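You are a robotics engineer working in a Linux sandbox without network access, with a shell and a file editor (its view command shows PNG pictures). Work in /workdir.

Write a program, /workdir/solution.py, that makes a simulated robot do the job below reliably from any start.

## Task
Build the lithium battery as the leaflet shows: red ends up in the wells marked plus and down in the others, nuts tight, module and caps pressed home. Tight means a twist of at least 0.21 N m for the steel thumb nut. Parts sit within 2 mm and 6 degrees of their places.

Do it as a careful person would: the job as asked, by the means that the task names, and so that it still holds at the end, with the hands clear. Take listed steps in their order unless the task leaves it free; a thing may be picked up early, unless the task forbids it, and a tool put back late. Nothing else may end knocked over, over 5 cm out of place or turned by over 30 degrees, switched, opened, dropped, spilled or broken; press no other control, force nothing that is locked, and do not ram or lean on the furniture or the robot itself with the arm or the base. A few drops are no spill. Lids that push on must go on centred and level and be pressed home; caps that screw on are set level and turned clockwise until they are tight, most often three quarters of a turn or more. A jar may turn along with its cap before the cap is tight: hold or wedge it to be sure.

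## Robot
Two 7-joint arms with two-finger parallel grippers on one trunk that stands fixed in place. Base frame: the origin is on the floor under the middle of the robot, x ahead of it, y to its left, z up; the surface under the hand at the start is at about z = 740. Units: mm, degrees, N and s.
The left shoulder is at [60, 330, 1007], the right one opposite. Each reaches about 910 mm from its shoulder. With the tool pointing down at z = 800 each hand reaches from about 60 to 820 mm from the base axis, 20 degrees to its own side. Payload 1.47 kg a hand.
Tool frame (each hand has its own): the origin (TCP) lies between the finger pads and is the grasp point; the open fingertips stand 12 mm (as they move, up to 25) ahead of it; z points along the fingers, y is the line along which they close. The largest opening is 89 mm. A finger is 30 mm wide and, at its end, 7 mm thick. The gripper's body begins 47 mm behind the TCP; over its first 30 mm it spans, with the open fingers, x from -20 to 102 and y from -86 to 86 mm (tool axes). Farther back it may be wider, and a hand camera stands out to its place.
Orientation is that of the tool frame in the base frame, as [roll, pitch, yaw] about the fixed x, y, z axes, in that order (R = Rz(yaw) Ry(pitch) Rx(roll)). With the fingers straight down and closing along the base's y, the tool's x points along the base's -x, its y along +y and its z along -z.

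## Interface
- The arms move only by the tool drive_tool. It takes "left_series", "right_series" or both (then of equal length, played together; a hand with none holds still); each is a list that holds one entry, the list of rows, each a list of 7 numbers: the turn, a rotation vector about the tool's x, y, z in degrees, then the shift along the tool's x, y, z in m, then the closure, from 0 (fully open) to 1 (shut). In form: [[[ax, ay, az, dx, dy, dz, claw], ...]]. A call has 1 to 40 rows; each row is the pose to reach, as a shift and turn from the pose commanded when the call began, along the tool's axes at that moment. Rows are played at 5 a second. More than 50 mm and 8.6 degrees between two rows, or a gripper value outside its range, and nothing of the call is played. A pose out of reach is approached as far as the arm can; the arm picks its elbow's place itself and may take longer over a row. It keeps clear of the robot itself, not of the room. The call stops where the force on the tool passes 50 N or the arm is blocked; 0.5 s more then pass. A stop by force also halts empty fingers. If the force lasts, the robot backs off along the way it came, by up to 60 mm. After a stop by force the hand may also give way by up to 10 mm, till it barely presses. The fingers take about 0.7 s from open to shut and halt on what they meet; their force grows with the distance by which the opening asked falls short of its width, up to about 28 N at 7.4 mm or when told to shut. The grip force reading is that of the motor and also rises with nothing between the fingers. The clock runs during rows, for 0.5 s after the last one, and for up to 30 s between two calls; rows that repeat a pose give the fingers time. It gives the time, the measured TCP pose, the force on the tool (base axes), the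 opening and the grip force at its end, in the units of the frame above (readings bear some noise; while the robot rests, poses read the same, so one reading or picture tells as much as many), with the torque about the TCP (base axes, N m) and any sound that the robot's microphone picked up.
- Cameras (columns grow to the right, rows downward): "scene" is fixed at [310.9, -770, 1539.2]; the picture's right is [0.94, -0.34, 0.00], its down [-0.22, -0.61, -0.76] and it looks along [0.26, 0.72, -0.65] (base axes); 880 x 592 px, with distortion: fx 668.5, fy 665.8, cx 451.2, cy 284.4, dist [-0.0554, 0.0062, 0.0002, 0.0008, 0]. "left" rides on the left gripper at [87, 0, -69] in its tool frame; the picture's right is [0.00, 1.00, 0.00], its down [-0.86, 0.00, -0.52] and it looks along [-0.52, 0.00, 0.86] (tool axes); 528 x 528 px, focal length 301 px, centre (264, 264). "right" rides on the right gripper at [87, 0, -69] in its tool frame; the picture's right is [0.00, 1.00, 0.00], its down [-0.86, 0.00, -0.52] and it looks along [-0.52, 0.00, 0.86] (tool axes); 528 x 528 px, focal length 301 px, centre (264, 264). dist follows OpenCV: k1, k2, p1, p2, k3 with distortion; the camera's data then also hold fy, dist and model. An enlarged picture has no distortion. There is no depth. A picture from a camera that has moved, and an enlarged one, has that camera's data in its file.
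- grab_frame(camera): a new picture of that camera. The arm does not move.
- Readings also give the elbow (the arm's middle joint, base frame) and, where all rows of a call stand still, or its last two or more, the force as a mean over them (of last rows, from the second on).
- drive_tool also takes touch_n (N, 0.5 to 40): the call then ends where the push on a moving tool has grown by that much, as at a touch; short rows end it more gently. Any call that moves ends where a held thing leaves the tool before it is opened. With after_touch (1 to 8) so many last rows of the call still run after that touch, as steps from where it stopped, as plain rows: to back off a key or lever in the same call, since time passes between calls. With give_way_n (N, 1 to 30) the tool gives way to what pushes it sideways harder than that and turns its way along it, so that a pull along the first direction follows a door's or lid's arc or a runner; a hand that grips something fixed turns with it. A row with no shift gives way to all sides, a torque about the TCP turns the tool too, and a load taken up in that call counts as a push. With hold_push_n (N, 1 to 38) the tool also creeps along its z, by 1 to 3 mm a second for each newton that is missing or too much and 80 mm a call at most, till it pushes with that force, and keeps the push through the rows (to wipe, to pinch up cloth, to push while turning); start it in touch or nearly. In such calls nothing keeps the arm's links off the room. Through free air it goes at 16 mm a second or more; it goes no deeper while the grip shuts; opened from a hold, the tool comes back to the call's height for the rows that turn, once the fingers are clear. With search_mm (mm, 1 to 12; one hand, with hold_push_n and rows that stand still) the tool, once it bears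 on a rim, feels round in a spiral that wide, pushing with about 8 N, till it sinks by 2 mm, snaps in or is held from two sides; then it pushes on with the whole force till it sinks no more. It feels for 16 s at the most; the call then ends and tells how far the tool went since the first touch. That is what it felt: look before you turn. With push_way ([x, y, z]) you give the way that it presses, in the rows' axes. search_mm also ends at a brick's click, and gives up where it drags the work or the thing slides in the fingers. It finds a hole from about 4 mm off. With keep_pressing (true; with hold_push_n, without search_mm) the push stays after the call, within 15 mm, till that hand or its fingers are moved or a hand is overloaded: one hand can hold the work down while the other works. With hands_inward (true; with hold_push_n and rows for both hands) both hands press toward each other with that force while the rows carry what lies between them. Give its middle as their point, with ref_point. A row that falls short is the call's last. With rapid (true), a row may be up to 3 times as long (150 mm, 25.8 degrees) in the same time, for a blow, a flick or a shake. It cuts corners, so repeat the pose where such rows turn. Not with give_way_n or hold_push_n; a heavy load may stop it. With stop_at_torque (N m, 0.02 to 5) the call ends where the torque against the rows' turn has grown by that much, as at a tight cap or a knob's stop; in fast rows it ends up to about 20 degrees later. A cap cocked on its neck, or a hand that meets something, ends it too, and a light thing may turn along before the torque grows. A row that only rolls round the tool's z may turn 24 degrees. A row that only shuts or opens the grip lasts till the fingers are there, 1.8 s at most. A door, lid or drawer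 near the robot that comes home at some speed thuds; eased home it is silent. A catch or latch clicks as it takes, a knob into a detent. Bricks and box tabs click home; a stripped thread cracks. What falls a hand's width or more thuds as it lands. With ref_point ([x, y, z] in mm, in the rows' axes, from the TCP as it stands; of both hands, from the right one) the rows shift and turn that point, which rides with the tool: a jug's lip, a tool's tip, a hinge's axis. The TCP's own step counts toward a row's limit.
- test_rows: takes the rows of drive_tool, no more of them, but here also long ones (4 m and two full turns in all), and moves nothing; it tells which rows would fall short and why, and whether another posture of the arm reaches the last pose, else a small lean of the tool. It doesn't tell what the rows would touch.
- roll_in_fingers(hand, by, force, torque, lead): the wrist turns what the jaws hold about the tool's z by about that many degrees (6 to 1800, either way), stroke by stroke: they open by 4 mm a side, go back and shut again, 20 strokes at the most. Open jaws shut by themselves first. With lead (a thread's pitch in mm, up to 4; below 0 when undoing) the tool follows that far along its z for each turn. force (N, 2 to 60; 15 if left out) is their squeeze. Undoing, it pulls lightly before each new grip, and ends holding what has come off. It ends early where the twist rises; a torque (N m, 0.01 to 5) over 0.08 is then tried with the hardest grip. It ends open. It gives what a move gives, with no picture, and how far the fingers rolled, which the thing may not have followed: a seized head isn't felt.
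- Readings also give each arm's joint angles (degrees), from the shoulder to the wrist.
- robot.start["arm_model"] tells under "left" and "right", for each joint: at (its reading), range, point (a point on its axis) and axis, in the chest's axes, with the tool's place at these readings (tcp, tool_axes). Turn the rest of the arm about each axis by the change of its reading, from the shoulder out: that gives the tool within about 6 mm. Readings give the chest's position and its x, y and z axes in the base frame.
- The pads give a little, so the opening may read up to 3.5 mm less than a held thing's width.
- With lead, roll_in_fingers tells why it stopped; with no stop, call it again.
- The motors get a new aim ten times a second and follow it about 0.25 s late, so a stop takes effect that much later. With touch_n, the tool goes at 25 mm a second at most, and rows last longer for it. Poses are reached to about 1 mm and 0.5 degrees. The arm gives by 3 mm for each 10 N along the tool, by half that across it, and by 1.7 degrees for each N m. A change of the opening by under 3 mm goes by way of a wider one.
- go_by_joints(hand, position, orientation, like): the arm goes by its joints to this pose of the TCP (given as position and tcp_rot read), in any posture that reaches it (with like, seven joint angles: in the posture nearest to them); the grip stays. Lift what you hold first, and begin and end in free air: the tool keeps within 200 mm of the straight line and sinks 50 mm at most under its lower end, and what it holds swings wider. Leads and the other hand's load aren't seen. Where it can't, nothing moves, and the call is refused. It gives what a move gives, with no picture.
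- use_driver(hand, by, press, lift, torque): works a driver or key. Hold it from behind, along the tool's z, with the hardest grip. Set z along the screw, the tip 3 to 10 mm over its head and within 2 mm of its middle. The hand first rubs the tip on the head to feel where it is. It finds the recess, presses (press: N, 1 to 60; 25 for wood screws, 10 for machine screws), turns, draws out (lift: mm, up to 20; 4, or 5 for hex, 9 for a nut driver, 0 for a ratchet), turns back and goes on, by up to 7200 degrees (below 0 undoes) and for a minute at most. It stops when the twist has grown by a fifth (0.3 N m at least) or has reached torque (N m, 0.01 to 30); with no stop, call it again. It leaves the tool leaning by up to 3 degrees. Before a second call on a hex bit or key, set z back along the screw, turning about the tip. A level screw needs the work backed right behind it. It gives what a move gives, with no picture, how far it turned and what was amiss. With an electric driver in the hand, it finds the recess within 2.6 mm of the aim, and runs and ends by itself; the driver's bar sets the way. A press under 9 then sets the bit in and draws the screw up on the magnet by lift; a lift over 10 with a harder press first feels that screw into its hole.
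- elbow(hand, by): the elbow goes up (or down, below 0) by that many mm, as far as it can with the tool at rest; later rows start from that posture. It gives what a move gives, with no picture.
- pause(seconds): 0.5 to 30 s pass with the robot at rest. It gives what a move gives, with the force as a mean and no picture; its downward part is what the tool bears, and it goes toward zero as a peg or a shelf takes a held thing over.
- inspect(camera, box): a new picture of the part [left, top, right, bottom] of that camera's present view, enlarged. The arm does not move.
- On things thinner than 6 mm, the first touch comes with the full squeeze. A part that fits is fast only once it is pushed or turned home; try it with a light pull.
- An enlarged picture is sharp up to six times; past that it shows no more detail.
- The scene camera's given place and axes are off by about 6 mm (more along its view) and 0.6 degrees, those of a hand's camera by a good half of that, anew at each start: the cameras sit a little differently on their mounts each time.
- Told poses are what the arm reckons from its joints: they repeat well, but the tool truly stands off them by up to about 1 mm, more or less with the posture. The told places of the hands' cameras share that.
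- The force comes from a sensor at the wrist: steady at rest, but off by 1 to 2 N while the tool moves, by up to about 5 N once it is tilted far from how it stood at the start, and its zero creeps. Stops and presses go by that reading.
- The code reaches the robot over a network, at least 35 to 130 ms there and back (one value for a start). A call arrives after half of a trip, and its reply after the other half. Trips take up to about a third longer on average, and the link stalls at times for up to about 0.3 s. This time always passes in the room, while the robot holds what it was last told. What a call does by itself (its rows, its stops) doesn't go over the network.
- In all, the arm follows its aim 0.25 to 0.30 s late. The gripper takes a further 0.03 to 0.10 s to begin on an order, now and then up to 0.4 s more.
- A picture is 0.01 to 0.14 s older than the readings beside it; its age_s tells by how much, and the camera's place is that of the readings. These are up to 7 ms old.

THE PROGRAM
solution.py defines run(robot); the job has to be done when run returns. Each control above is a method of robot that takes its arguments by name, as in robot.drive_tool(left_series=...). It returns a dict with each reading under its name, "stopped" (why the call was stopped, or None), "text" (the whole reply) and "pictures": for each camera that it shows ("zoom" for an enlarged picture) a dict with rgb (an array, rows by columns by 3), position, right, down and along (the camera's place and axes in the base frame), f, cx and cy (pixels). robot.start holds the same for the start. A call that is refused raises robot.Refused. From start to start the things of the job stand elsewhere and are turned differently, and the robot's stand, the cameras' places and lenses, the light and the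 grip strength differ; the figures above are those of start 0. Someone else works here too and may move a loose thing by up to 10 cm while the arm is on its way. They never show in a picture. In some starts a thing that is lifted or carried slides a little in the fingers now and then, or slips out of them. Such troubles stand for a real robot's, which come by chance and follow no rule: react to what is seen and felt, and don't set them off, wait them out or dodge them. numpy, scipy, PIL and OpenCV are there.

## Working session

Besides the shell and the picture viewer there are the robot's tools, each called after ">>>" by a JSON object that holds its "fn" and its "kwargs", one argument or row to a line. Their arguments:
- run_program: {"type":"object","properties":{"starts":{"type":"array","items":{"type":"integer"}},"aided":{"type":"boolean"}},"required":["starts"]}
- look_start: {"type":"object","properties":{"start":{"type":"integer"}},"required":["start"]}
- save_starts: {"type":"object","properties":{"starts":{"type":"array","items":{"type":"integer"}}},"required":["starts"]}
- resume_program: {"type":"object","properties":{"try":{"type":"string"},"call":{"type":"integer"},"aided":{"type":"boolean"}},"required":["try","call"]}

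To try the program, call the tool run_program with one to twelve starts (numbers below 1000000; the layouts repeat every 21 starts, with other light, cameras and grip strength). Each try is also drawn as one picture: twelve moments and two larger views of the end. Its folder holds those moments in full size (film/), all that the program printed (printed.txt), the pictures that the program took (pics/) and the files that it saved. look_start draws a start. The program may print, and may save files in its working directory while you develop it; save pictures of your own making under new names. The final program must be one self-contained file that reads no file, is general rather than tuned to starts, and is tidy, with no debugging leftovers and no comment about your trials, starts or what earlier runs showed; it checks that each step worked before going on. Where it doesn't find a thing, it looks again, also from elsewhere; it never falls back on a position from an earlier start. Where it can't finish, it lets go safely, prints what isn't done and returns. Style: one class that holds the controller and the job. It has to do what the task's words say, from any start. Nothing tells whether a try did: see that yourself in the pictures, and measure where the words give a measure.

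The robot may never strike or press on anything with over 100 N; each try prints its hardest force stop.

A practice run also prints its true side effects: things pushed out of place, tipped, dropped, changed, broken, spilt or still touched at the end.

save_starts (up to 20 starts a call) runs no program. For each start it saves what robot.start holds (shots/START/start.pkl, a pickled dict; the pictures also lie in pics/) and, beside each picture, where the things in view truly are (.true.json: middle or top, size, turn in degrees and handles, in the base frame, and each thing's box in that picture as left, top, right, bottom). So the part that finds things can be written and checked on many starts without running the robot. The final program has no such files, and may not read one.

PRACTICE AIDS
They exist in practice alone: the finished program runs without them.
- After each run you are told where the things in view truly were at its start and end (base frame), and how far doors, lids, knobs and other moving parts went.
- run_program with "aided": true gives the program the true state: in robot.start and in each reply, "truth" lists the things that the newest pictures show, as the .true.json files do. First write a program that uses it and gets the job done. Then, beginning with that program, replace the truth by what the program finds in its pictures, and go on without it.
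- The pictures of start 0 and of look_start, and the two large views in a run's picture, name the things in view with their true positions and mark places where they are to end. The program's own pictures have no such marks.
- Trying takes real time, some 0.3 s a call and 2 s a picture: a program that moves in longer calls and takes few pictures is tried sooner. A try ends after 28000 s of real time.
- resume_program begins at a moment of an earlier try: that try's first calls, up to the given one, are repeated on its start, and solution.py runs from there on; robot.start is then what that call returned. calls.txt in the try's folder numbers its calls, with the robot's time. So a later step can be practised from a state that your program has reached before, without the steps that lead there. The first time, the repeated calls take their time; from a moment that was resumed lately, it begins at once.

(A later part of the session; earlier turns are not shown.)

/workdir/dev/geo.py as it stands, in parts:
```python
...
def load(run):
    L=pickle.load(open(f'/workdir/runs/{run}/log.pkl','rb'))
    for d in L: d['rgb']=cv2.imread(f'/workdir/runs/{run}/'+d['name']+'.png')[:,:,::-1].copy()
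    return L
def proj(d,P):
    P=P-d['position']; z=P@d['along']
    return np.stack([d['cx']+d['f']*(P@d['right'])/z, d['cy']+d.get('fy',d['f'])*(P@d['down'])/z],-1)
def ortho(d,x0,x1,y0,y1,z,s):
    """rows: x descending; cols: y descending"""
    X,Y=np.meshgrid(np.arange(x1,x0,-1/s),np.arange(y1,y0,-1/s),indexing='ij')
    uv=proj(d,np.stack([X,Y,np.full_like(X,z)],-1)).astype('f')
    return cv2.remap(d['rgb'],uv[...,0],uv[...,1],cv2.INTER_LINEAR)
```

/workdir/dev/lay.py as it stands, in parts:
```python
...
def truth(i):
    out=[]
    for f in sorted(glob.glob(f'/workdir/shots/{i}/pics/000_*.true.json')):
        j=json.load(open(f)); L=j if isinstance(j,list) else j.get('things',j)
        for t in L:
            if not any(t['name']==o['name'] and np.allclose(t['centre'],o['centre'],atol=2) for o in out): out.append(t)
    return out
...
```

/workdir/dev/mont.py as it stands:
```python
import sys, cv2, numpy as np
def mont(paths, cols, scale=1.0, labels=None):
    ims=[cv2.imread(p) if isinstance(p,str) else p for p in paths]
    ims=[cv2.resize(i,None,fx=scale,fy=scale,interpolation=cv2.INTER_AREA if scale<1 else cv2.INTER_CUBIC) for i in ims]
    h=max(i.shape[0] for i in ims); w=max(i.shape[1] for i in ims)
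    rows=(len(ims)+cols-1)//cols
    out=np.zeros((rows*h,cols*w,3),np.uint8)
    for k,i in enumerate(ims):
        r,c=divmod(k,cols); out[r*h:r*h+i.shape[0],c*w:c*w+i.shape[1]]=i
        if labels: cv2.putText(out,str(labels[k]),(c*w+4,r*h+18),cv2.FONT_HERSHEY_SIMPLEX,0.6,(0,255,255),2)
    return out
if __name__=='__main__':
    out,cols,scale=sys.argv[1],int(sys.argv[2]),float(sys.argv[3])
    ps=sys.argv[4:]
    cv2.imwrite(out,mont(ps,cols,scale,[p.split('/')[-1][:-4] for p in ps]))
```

```bash
cd /workdir; R=$(ls -d runs/*|tail -1); echo $R; grep -v "times; it" $R/out.txt| sed 's/stopped in row [0-9]* (right hand): the force on the tool changed by as much as was asked; the commanded pose now lies on the row.s line, as far along as the tool got/TOUCH/' | cut -c1-300 ; python3 dev/mont.py view/a.png 4 0.6 $R/{mod,cap,side,nut}*.png
```

```text
runs/017_start16
grip gap 30.0 f 26.7 F [-0.1, 0.2, -0.2] t 16.4 []
over to [325. -39. 825.] err [ 0.2  0.1 -0.4] [ 0.  -0.1  0.2] F [0.0, 0.3, 0.0] M [-0.04, 0.0, 0.0] gap 30.0 t 22.1  []
mod touch to [325. -39. 804.] err [0.1 0.2 9.9] [ 0.  -0.1  0.2] F [0.0, -0.2, -0.2] M [-0.01, -0.06, 0.03] gap 30.0 t 24.3 TOUCH []
mod push 8 to [325.1 -38.8 813.9] err [ 0.1 -0.1 -2.3] [-0.1  0.1  0.1] F [-2.3, -3.0, 7.2] M [-0.09, 0.08, 0.06] gap 30.0 t 26.1  []
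mod push 16 to [325.2 -38.9 811.6] err [ 0.  -0.1 -1.9] [0. 0. 0.] F [-5.0, -6.0, 16.0] M [-0.2, 0.18, 0.05] gap 30.0 t 27.9  []
mod push 24 to [325.2 -39.  809.7] err [-0.1  0.2 -4.1] [ 0.2  0.  -0.1] F [-7.4, -8.4, 23.7] M [-0.19, 0.2, 0.02] gap 30.0 t 29.7  ['heard: snap']
mod push 32 to [325.1 -38.8 805.6] err [-0.1  1.5 -6.2] [ 0.1 -0.1 -0. ] F [-9.8, -7.8, 27.4] M [-0.12, 0.18, -0.01] gap 30.0 t 31.5  []
mod touch to [325.  -39.  812.5] err [ 0.4 -1.1  6.2] [-0.   0.1  0. ] F [-0.2, -0.1, 0.6] M [-0.05, 0.01, -0.01] gap 0.0 t 37.8 TOUCH []
mod press 10 to [325.4 -40.1 818.7] err [ 0.1  0.1 -0.1] [-0.1 -0.  -0. ] F [-3.6, -3.1, 9.5] M [-0.18, 0.0, -0.02] gap 0.0 t 39.6  []
mod press 20 to [325.5 -40.  818.6] err [0.1 0.  0. ] [0. 0. 0.] F [-6.1, -6.3, 19.0] M [-0.28, 0.14, -0.02] gap 0.0 t 41.4  []
mod press 30 to [325.6 -40.  818.6] err [ 0.1  0.1 -0.1] [-0.1 -0.   0. ] F [-9.7, -10.3, 30.2] M [-0.38, 0.21, -0.01] gap 0.0 t 43.2  []
mod press 38 to [325.7 -39.9 818.5] err [0.1 0.  0. ] [ 0.  -0.1 -0. ] F [-10.8, -13.4, 38.8] M [-0.35, 0.29, 0.01] gap 0.0 t 45.0  []
grip gap 19.6 f 26.4 F [-0.1, 0.2, 0.1] t 52.0 []
grip gap 19.2 f 26.0 F [0.0, 0.0, 0.1] t 58.6 []
over to [292.  59. 820.] err [ 0.4 -0.7 -0.3] [-0.07 -0.07  0.1 ] F [0.1, 0.3, -0.2] M [-0.04, 0.02, 0.0] gap 19.2 t 64.1  []
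cap touch to [292.  59. 795.] err [ 0.1 -0.6  4.3] [-0.07 -0.07  0.1 ] F [-0.4, 0.2, 0.3] M [0.0, -0.02, 0.01] gap 19.2 t 67.3 TOUCH []
cap push 6 to [292.1  58.4 799.3] err [ 0.1  0.3 -0.1] [ 0.07 -0.07  0.1 ] F [-1.8, -0.3, 4.3] M [-0.01, 0.0, 0.0] gap 19.2 t 69.1  []
cap push 12 to [292.2  58.7 799.2] err [-0.5  0.2 -1. ] [-0.07  0.07  0.  ] F [-3.8, -3.4, 12.5] M [-0.17, 0.07, 0.0] gap 19.2 t 70.9  ['heard: snap']
cap push 18 to [291.7  58.9 798.2] err [ 0.8  0.4 -1.7] [ 0.07 -0.07 -0.  ] F [-4.8, -5.6, 16.6] M [-0.12, 0.08, 0.01] gap 19.2 t 72.7  []
cap push 26 to [292.5  59.3 796.5] err [ 1.   1.3 -5.3] [ 0.14 -0.14 -0.1 ] F [-5.0, -7.3, 26.1] M [-0.2, 0.13, 0.01] gap 19.2 t 74.5  []
cap touch to [292.  59. 804.] err [-1.7 -1.8  5.9] [-0.14  0.14  0.1 ] F [0.0, 0.0, 0.5] M [-0.02, 0.02, 0.0] gap 0.0 t 81.5 TOUCH []
cap press 10 to [290.3  57.2 809.9] err [ 0.2  0.4 -0.3] [ 0.07 -0.07 -0.  ] F [-2.7, -3.8, 8.8] M [-0.09, -0.01, 0.0] gap 0.0 t 83.3  []
cap press 20 to [290.5  57.6 809.6] err [ 0.   0.1 -0.1] [0. 0. 0.] F [-5.7, -8.4, 19.7] M [-0.23, 0.03, 0.0] gap 0.0 t 85.1  []
cap press 30 to [290.5  57.7 809.5] err [ 0.2  0.  -0.2] [-0.07 -0.07 -0.  ] F [-8.1, -13.1, 30.5] M [-0.32, 0.13, 0.0] gap 0.0 t 86.9  []
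cap press 38 to [290.7  57.7 809.3] err [0.1 0.2 0. ] [0. 0. 0.] F [-10.0, -16.4, 37.4] M [-0.37, 0.15, -0.01] gap 0.0 t 88.7  []
grip gap 19.6 f 26.3 F [-0.4, -0.1, 7.5] t 95.4 []
grip gap 19.6 f 27.3 F [-0.4, 0.1, 2.5] t 102.3 ['stops so far: 1, the hardest at 50 N']
over to [ 292. -137.  820.] err [-0.4  0.2 -0.9] [-0.14  0.14  0.2 ] F [-0.3, -0.3, -0.2] M [0.04, -0.03, 0.0] gap 19.6 t 106.5  ['stops so far: 1, the hardest at 50 N']
cap touch to [ 292. -137.  795.] err [-0.1  0.3  9.5] [-0.14  0.14  0.2 ] F [-0.1, 0.0, 0.3] M [-0.01, 0.01, 0.0] gap 19.6 t 109.2 TOUCH ['stops so far: 1, the hardest at 50 N']
cap push 6 to [ 291.9 -136.7  804.5] err [ 1.   0.8 -0.1] [0. 0. 0.] F [-1.3, -1.1, 5.2] M [0.0, 0.0, 0.0] gap 19.6 t 111.0  ['stops so far: 1, the hardest at 50 N']
cap push 12 to [ 292.9 -135.9  804.4] err [ 0.9  0.5 -0.7] [ 0.21 -0.35 -0.  ] F [-0.9, 0.2, 10.0] M [-0.06, -0.02, 0.0] gap 19.6 t 112.8  ['stops so far: 1, the hardest at 50 N']
cap push 18 to [ 293.8 -135.4  803.7] err [ 1.5  0.9 -1.2] [ 0.14 -0.14  0.  ] F [-1.5, -0.8, 17.2] M [-0.09, 0.0, 0.0] gap 19.6 t 114.6  ['stops so far: 1, the hardest at 50 N']
cap push 26 to [ 295.3 -134.5  802.5] err [  0.3   1.  -11.3] [ 0.14 -0.14 -0.  ] F [-1.0, 1.1, 17.9] M [-0.04, 0.04, -0.01] gap 19.2 t 116.4  ['stops so far: 1, the hardest at 50 N']
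cap touch to [ 292. -137.  804.] err [-3.4 -3.5  0. ] [-0.21  0.49  0.  ] F [-0.3, 0.2, 0.3] M [-0.02, -0.04, 0.0] gap 0.0 t 123.4 TOUCH ['stops so far: 1, the hardest at 50 N']
cap press 10 to [ 288.6 -140.5  804. ] err [ 0.   0.1 -0.1] [0. 0. 0.] F [-3.9, -3.0, 11.3] M [-0.09, 0.04, 0.01] gap 0.0 t 125.2  ['stops so far: 1, the hardest at 50 N']
cap press 20 to [ 288.6 -140.4  803.9] err [ 0.   0.  -0.1] [0. 0. 0.] F [-7.0, -5.4, 19.7] M [-0.18, 0.05, 0.0] gap 0.0 t 127.0  ['stops so far: 1, the hardest at 50 N']
cap press 30 to [ 288.6 -140.4  803.8] err [0.1 0.  0. ] [ 0.07 -0.07 -0.  ] F [-10.5, -9.2, 31.4] M [-0.17, 0.19, 0.03] gap 0.0 t 128.8  ['stops so far: 1, the hardest at 50 N']
cap press 38 to [ 288.7 -140.4  803.8] err [0. 0. 0.] [0. 0. 0.] F [-12.4, -10.4, 35.9] M [-0.23, 0.16, 0.02] gap 0.0 t 130.6  ['stops so far: 1, the hardest at 50 N']
grip gap 27.6 f 27.1 F [0.0, 0.4, -0.2] t 144.4 ['stops so far: 1, the hardest at 50 N']
[16.1, -2.1, 3.8, 122.2, 0.1, 60.0, -120.4]
over to [ 485. -176.  895.] err [-0.2 -1.  -0.2] [-0.09  0.21  0.1 ] F [0.0, 0.2, -0.5] M [-0.03, 0.01, 0.0] gap 27.6 t 149.8  ['stops so far: 1, the hardest at 50 N']
nut on to [ 485. -176.  865.] err [ 0.5 -0.7 13.3] [-0.08  0.06  0.1 ] F [0.0, 0.6, 0.6] M [-0.06, -0.03, 0.01] gap 27.6 t 152.1 TOUCH ['stops so far: 1, the hardest at 50 N']
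turn [ 485.1 -175.8  877.5] [179.8, 0.1, -100.2] [21.5, 3.6, -1.6, 128.5, 0.3, 48.0, 119.8] 27.6 [-2.2, 1.6, 2.8] [0.04, -0.01, 0.02] 155.1 None ['stops so far: 1, the hardest at 50 N']
back [ 484.9 -176.5  876. ] [-180.0, 0.0, 140.1] [12.4, 3.6, 7.5, 128.8, -0.6, 47.6, -119.8] 27.6 [0.4, 0.6, -0.5] [-0.04, 0.01, 0.01] 159.3 None ['stops so far: 1, the hardest at 50 N']
turn [ 485.  -176.1  875. ] [-179.9, 0.0, -100.2] [19.2, 3.6, 0.7, 129.0, -0.1, 47.3, 120.2] 27.1 [-1.4, 1.8, 2.8] [-0.08, -0.06, 0.02] 162.6 None ['stops so far: 1, the hardest at 50 N']
back [ 485.1 -176.7  874.5] [179.8, 0.1, 140.1] [10.3, 3.6, 9.6, 129.1, -0.8, 47.1, -119.6] 27.1 [-0.4, 0.1, 0.0] [-0.02, -0.08, 0.01] 166.4 None ['stops so far: 1, the hardest at 50 N']
turn [ 484.7 -176.1  873.9] [-179.9, 0.1, -100.1] [17.6, 3.7, 2.4, 129.1, -0.2, 47.1, 120.2] 27.1 [-1.3, 3.1, -0.6] [-0.02, -0.05, 0.03] 169.0 None ['stops so far: 1, the hardest at 50 N']
back [ 485.4 -176.8  873.7] [179.9, 0.2, 139.9] [8.7, 3.7, 11.3, 129.1, -1.2, 47.0, -119.2] 27.1 [-0.4, 0.5, -0.3] [-0.05, -0.06, 0.0] 172.8 None ['stops so far: 1, the hardest at 50 N']
turn [ 485.1 -176.   872.8] [180.0, 0.3, -99.8] [16.4, 3.8, 3.4, 129.1, 0.0, 46.9, 119.6] 27.1 [-0.8, 3.1, -0.4] [-0.07, -0.01, 0.02] 175.5 None ['stops so far: 1, the hardest at 50 N']
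back [ 484.8 -176.4  872.9] [-180.0, 0.1, 139.8] [7.6, 3.9, 12.4, 129.1, -1.3, 47.1, -119.0] 27.1 [0.1, 0.3, -0.3] [-0.03, -0.01, 0.03] 179.3 None ['stops so far: 1, the hardest at 50 N']
turn [ 484.7 -176.6  872.4] [-179.9, 0.0, -100.1] [15.8, 3.8, 4.1, 129.2, -0.5, 46.9, 120.3] 27.1 [-0.5, 0.7, -0.2] [-0.05, -0.04, 0.03] 181.9 None ['stops so far: 1, the hardest at 50 N']
back [ 484.8 -176.5  872.6] [179.9, 0.1, 140.3] [7.0, 3.9, 13.0, 129.2, -1.2, 46.8, -119.5] 27.1 [-0.3, 0.8, -0.5] [-0.09, -0.02, 0.0] 185.7 None ['stops so far: 1, the hardest at 50 N']
turn [ 484.9 -176.2  871.6] [179.9, 0.0, -100.0] [15.4, 4.0, 4.5, 129.0, -0.3, 47.0, 120.1] 27.1 [-0.3, 0.9, -0.4] [-0.06, -0.02, 0.03] 188.3 None ['stops so far: 1, the hardest at 50 N']
back [ 484.7 -176.2  871.5] [180.0, 0.1, 140.0] [6.3, 4.0, 13.7, 129.2, -1.4, 46.8, -119.0] 27.1 [-0.8, 0.3, -0.1] [-0.04, -0.07, 0.01] 192.1 None ['stops so far: 1, the hardest at 50 N']
```

View /workdir/view/a.png

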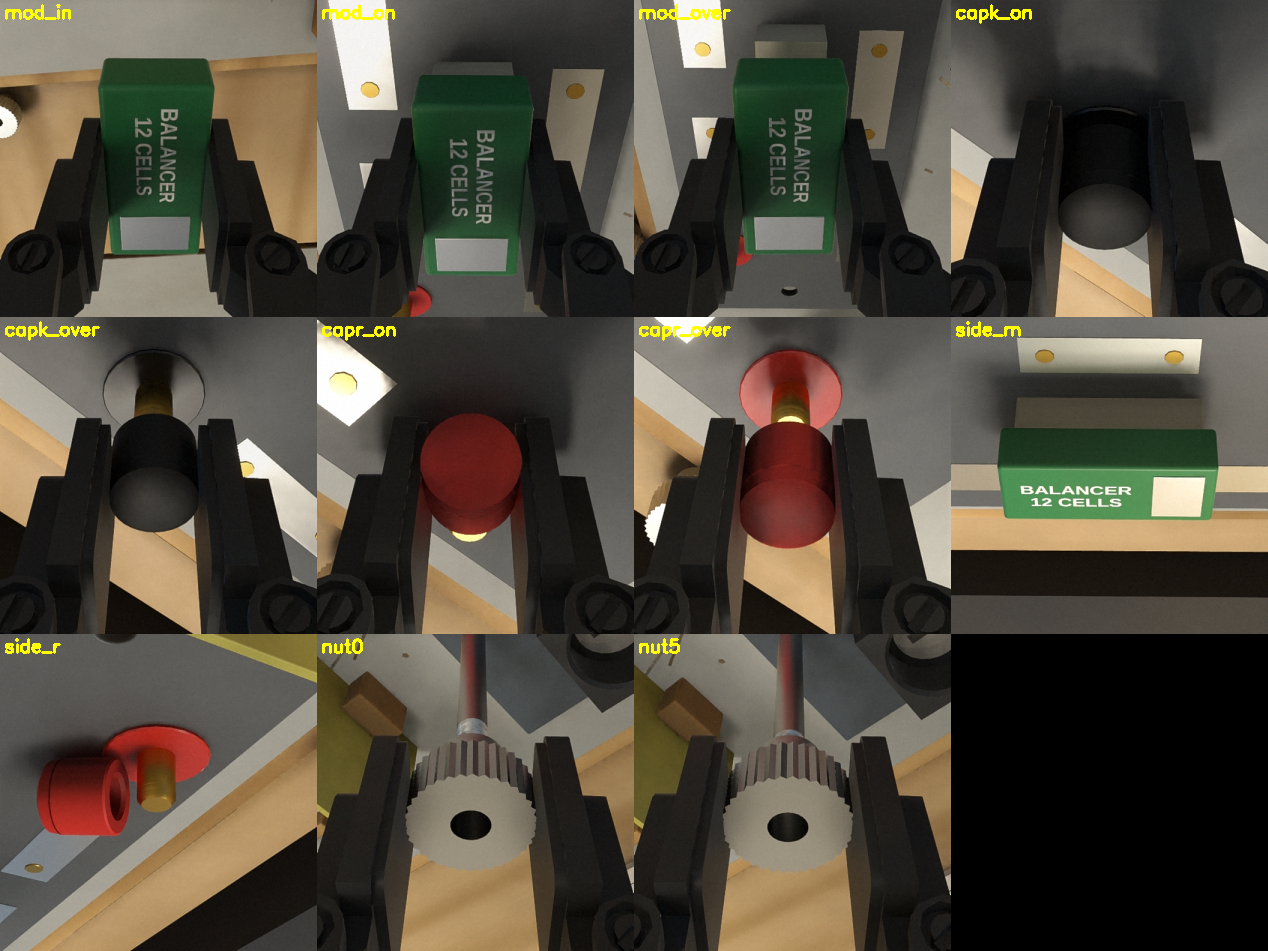

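```bash
cd /workdir
cat > dev/ds.py <<'E'
import sys; sys.path.insert(0,'/workdir/dev')
from geo import *; from mont import mont; from lay import truth
import glob,functools
np.set_printoptions(suppress=True,precision=2,linewidth=200)
def data(l):
    r=glob.glob(f'/workdir/runs/01[01]_start{105+l}')[0].split('/')[-1]
    return {d['name']:d for d in load(r)}
def crop(d,P,half,n=130):
    P=np.array(P,float); u=proj(d,P); r=d['f']*half/((P-d['position'])@d['along'])
    if min(u)<r*.6 or max(u)>528-r*.6: return None
    M=np.array([[n/2/r,0,n/2-u[0]*n/2/r],[0,n/2/r,n/2-u[1]*n/2/r]])
    return cv2.warpAffine(d['rgb'][:,:,::-1],M,(n,n),flags=cv2.INTER_CUBIC)
E
python3 - <<'E'
import sys; sys.path.insert(0,'dev')
from ds import *
ims=[];lab=[]
for l in range(21):
    D=data(l)
    for t in truth(l):
        if 'nut' not in t['name']: continue
        for z in (0,1):
            c=[crop(D[f'right_zone{z}_{i}'],t['centre'],32,120) for i in range(4)]; c=[x for x in c if x is not None]
            ims.append(c[0] if c else np.zeros((120,120,3),'B')); lab.append(l)
cv2.imwrite('view/a.png',mont(ims,12,1,lab))
E
```

```text
(no output)
```

View /workdir/view/a.png

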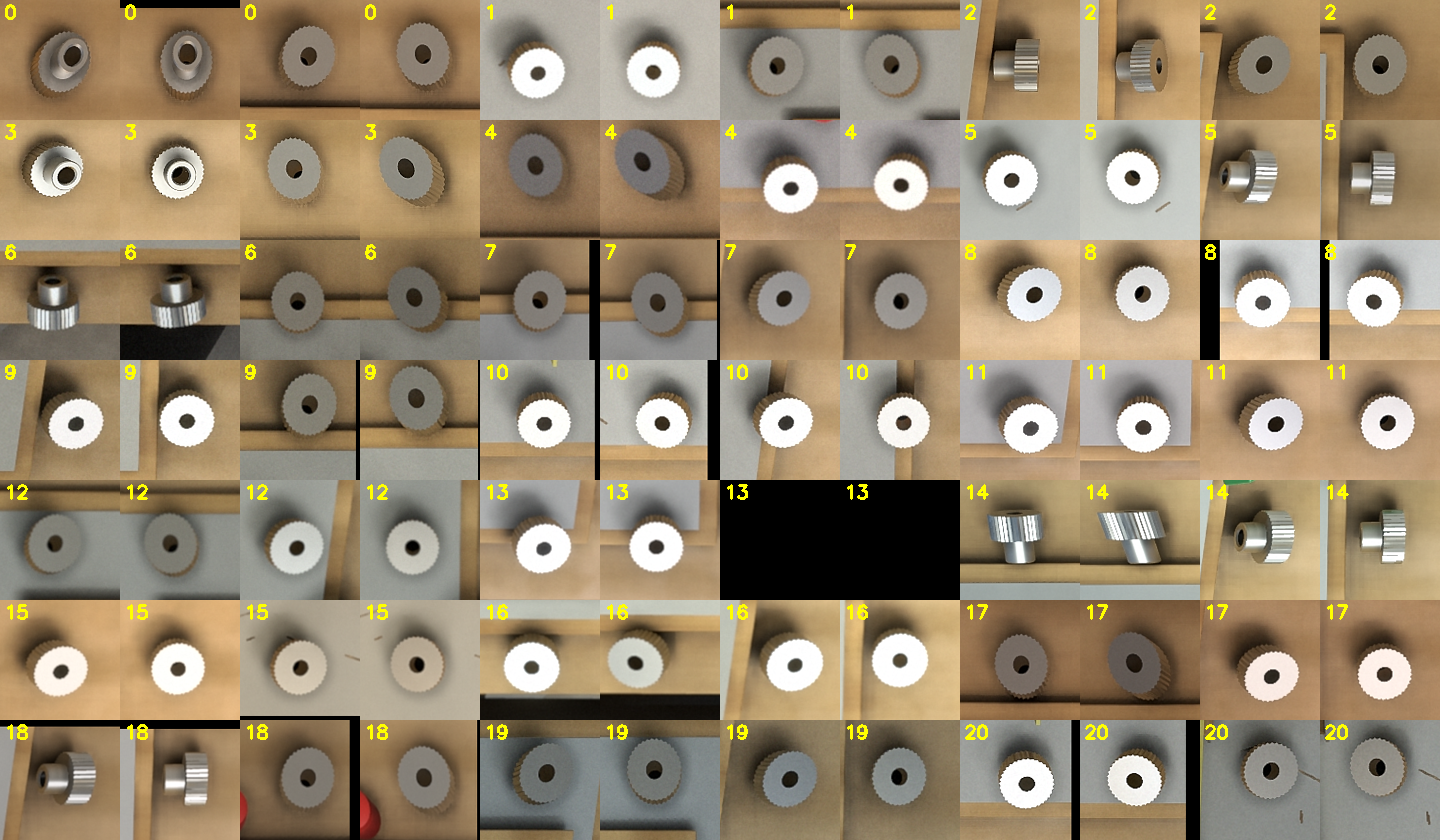

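```bash
cd /workdir
python3 - <<'E'
import sys; sys.path.insert(0,'dev')
from ds import *
D=data(16); T=np.array([420,-239])
a=ortho(D['left_zone0'],T[0]-280,T[0]+320,T[1]+200,T[1]+760,751,1.3)
b=ortho(D['right_zone0_full'],T[0]-280,T[0]+320,T[1]-300,T[1]+200,751,1.3)
im=np.hstack([a,b])[:,:,::-1].copy()
for x in range(-250,320,50):
    v=int((320-x)*1.3); cv2.line(im,(0,v),(12,v),(0,255,255),1); cv2.putText(im,str(x),(14,v+4),0,.4,(0,255,255))
for y in range(-250,760,50):
    u=int((760-y)*1.3); cv2.line(im,(u,0),(u,12),(0,255,255),1); cv2.putText(im,str(y),(u-12,24),0,.4,(0,255,255))
cv2.imwrite('view/a.png',im)
cv2.imwrite('view/b.png',mont([data(l)['R_first']['rgb'][:,:,::-1] for l in (16,7,20,3,13,18)],3,.9,(16,7,20,3,13,18)))
E
```

```text
(no output)
```

View /workdir/view/a.png

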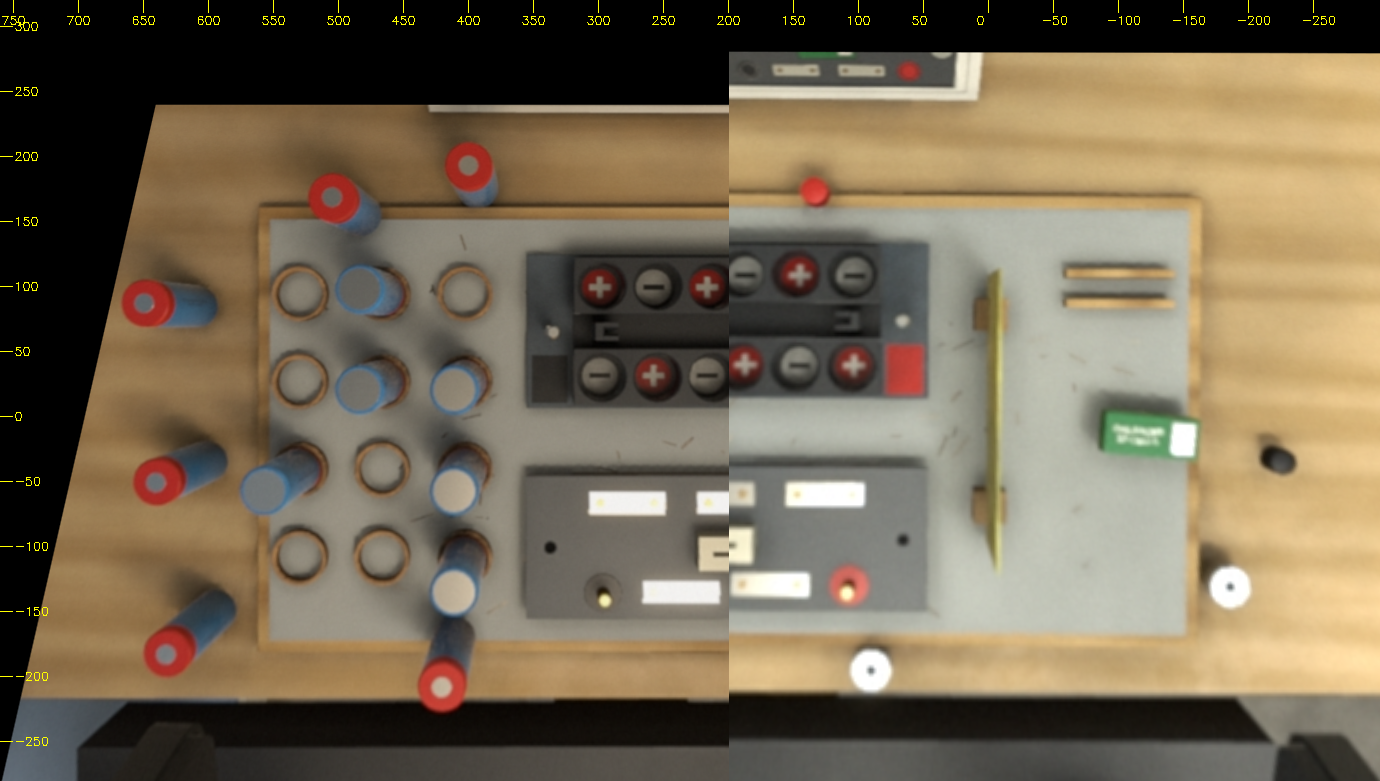

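View /workdir/view/b.png

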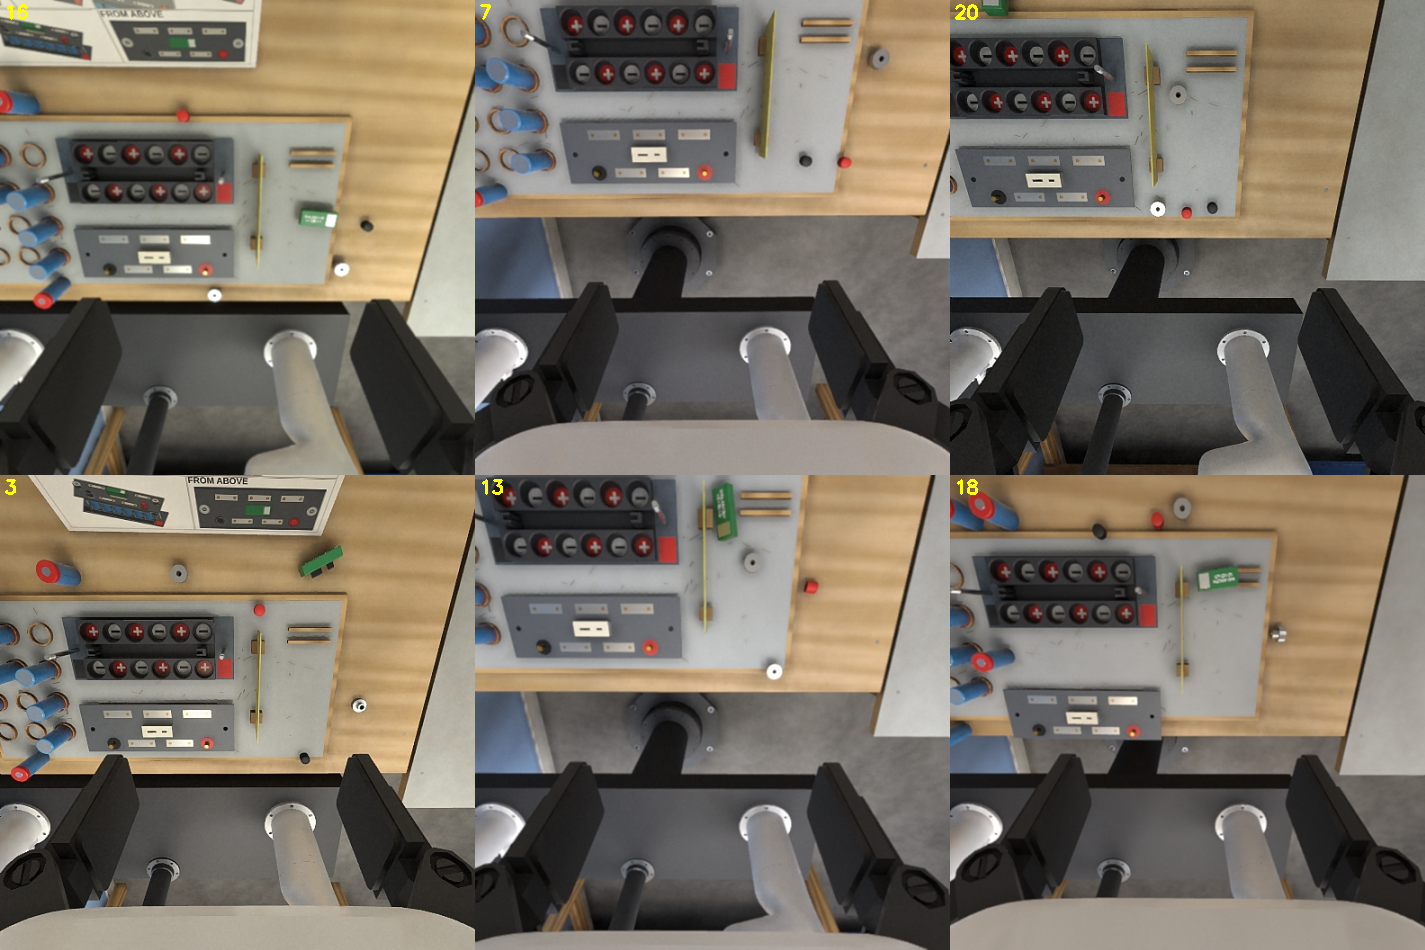

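```bash
cd /workdir; cat dev/meas2.py | head -30; cat dev/meas3.py; ls runs/009_start17 runs/008_start7 | head -60 | tr '\n' ' '
```

```text
from meas import *
L=[prep(d) for d in load('007_start16')]; D={d['name']:d for d in L}; H=[d for d in L if d['name'][0]=='H']; LL=[d for d in L if d['name'][0]=='L']
G,cam=pickle.load(open('/workdir/view/g.pkl','rb')); G.update(ry=-136,rl=30,row=33)
cam,_=fit(H,holder,G,['x','y','yaw','pw','pl','rx','ry','rw','rl','pz','row','pitch','sz','bw','bl','dd'],[5,3,2,2],cam)
G0=dict(G)
def up(g):
    sh=[]
    for sx in (1,-1):
        sh.append((rect(sx*g['bx'],0,g['bz'],g['bww'],g['bll']),'light'))
    return place(sh,g['x'],g['y'],g['yaw'])
G.update(bx=33,bz=780,bww=40,bll=242,thr=3)
fit(H,up,G,['bx','bz','bww','bll'],[10,6,3,2],cam,False)
def rims(g): return place([(circ(sx*g['row'],(2.5-i)*g['pitch'],g['rz'],g['rd']),'dark') for sx in (1,-1) for i in range(6)],g['x'],g['y'],g['yaw'])
for rd,rz in ((36,G['bz']),(33,G['bz']-2)):
    G.update(rz=rz,rd=rd); fit(H,rims,G,['rz','rd'],[4,3,2],cam,False)
def posts(g): return place([(rect(0,s*g['qy'],g['qz'],g['qw'],g['ql']),'light') for s in (1,-1)],g['x'],g['y'],g['yaw'])
G.update(qy=96,qz=795,qw=12,ql=16); fit(H,posts,G,['qy','qz','qw','ql'],[10,6,3,2],cam,False)
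def tips(g): return place([(circ(0,s*g['ty'],g['tz'],g['td']),'light') for s in (1,-1)],g['x'],g['y'],g['yaw'])
from scipy.optimize import least_squares
def tri2(obs): return least_squares(lambda P:np.concatenate([pj(D[n],P[None],cam)[0]-uv for n,uv in obs]),[485,-39,800]).x
print('tip',tri2([('H2_-140',(532,262)),('H7_-140',(185,193))]),'post',tri2([('H2_-140',(307,237)),('H7_-140',(227,268))]),tri2([('H2_-140',(307,289)),('H7_-140',(276,261))]))
def lid(g):
    z=g['lz']
    sh=[(np.vstack([rect(0,0,z,g['lw'],g['ll']),rect(0,0,z-2,g['lw'],g['ll'])]),'dark')]
    for x,y in [(g['row'],2*g['pitch']),(g['row'],0),(g['row'],-2*g['pitch']),(-g['row'],g['pitch']),(-g['row'],-g['pitch'])]:
        sh.append((rect(x,y,g['barz'],g['barw'],g['barl']),'light'))
    sh+=[(rect(0,0,g['cz'],g['cw'],g['cl']),'light'),(rect(0,g['s1y'],g['cz'],g['sw'],g['s1l']),'dark'),(rect(0,g['s2y'],g['cz'],g['sw'],g['s2l']),'dark')]
    sh+=[(circ(g['dx'],-g['dy'],g['dz'],g['dd']),'red'),(circ(g['dx'],g['dy'],g['dz'],g['dd']),'dark')]
    sh+=[(circ(0,s*g['hy'],z,g['hd']),'dark') for s in (1,-1)]+[(circ(g['dx'],s*g['dy'],g['tz'],g['td']),'gold') for s in (1,-1)]
    return place(sh,g['x'],g['y'],g['yaw'])
from meas import *
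L=[prep(d) for d in load('009_start17')]
for d in L:
    im=gaussian_filter(d['rgb'].astype('f'),(0.8,0.8,0)); d['ch']['green']=200*(im[...,1]-im[...,0])/(im.sum(2)+20)
M=[d for d in L if d['name'][0]=='M']; K=[d for d in L if d['name'][0]=='K']
def box(x,y,z0,z1,a,b): return np.vstack([rect(x,y,z0,a,b),rect(x,y,z1,a,b)])
def mod(g):
    z=g['z']
    return place([(box(0,0,z,z+g['h'],g['l'],g['w']),'green'),(box(g['x1'],0,z+g['h'],z+g['t'],g['l1'],g['bw']),'dark'),(box(g['x2'],0,z+g['h'],z+g['t'],g['l2'],g['bw']),'dark')],g['x'],g['y'],g['yaw'])
G=dict(x=649,y=-463,yaw=-6,z=740,h=16,l=68,w=30,t=26,x1=-11,l1=17,x2=14,l2=9,bw=3.5,thr=8)
cam,_=fit(M,mod,G,['x','y','yaw'],[30,20,10,5],np.zeros(6))
cam,_=fit(M,mod,G,'x y yaw z h l w t x1 l1 x2 l2 bw'.split(),[8,5,3,2],cam)
def cap(g): return [(np.vstack([circ(g['x'],g['y'],g['z'],g['d']),circ(g['x'],g['y'],g['z']+g['h']-4,g['d']),circ(g['x'],g['y'],g['z']+g['h'],g['d2'])]),'dark')]
C=dict(x=556,y=-455,z=740,h=20,d=20,d2=19)
fit(K,cap,C,['x','y'],[50,30,20],cam,False); fit(K,cap,C,'x y z h d d2'.split(),[10,5,3],cam,False)
N=[prep(d) for d in load('008_start7') if d['name'][0]=='P']
for d in N: d['ch']['grey']=-d['ch']['gold']
def nut(g): return [(circ(g['x'],g['y'],g['z'],g['d'],36),'grey'),(circ(g['x'],g['y'],g['z'],g['hd']),'dark')]
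U=dict(x=672,y=-478,z=762,d=27,hd=8.4)
c2,_=fit(N,nut,U,['x','y'],[40,20,10,5],np.zeros(6)); c2,_=fit(N,nut,U,['x','y','d','hd'],[5,3],c2)
nn=lambda g:nut(g)+[(np.vstack([circ(g['x'],g['y'],g['z'],28),circ(g['x'],g['y'],g['z']-12,28)]),''),(np.vstack([circ(g['x'],g['y'],g['z']-22,16),circ(g['x'],g['y'],g['z']-12,16)]),'')]
cv2.imwrite('/workdir/view/a.png',mont([draw(M[1],mod(G),cam),draw(K[1],cap(C),cam),draw(N[1],nn(U),c2)],3,0.8))
runs/008_start7: P0_0.png P0_1.png P0_2.png P0_3.png calls.txt f0.png film film.png log.pkl pics printed.txt solution.py  runs/009_start17: K_0.png K_1.png K_2.png K_3.png M_0.png M_1.png M_2.png M_3.png calls.txt film film.png log.pkl pics printed.txt solution.py 
```

```bash
cd /workdir; python3 - <<'E'
import sys; sys.path.insert(0,'dev')
from ds import *
a=cv2.imread('shots/16/pics/000_scene.png'); b=cv2.imread('shots/7/pics/000_scene.png')
D=data(3)
cv2.imwrite('view/a.png',mont([a,b],2,.85))
fs=sorted(glob.glob('runs/009_start17/[MK]_*.png'))[:12]
cv2.imwrite('view/b.png',mont(fs,6,.45,[f.split('/')[-1] for f in fs]))
E
```

```text
(no output)
```

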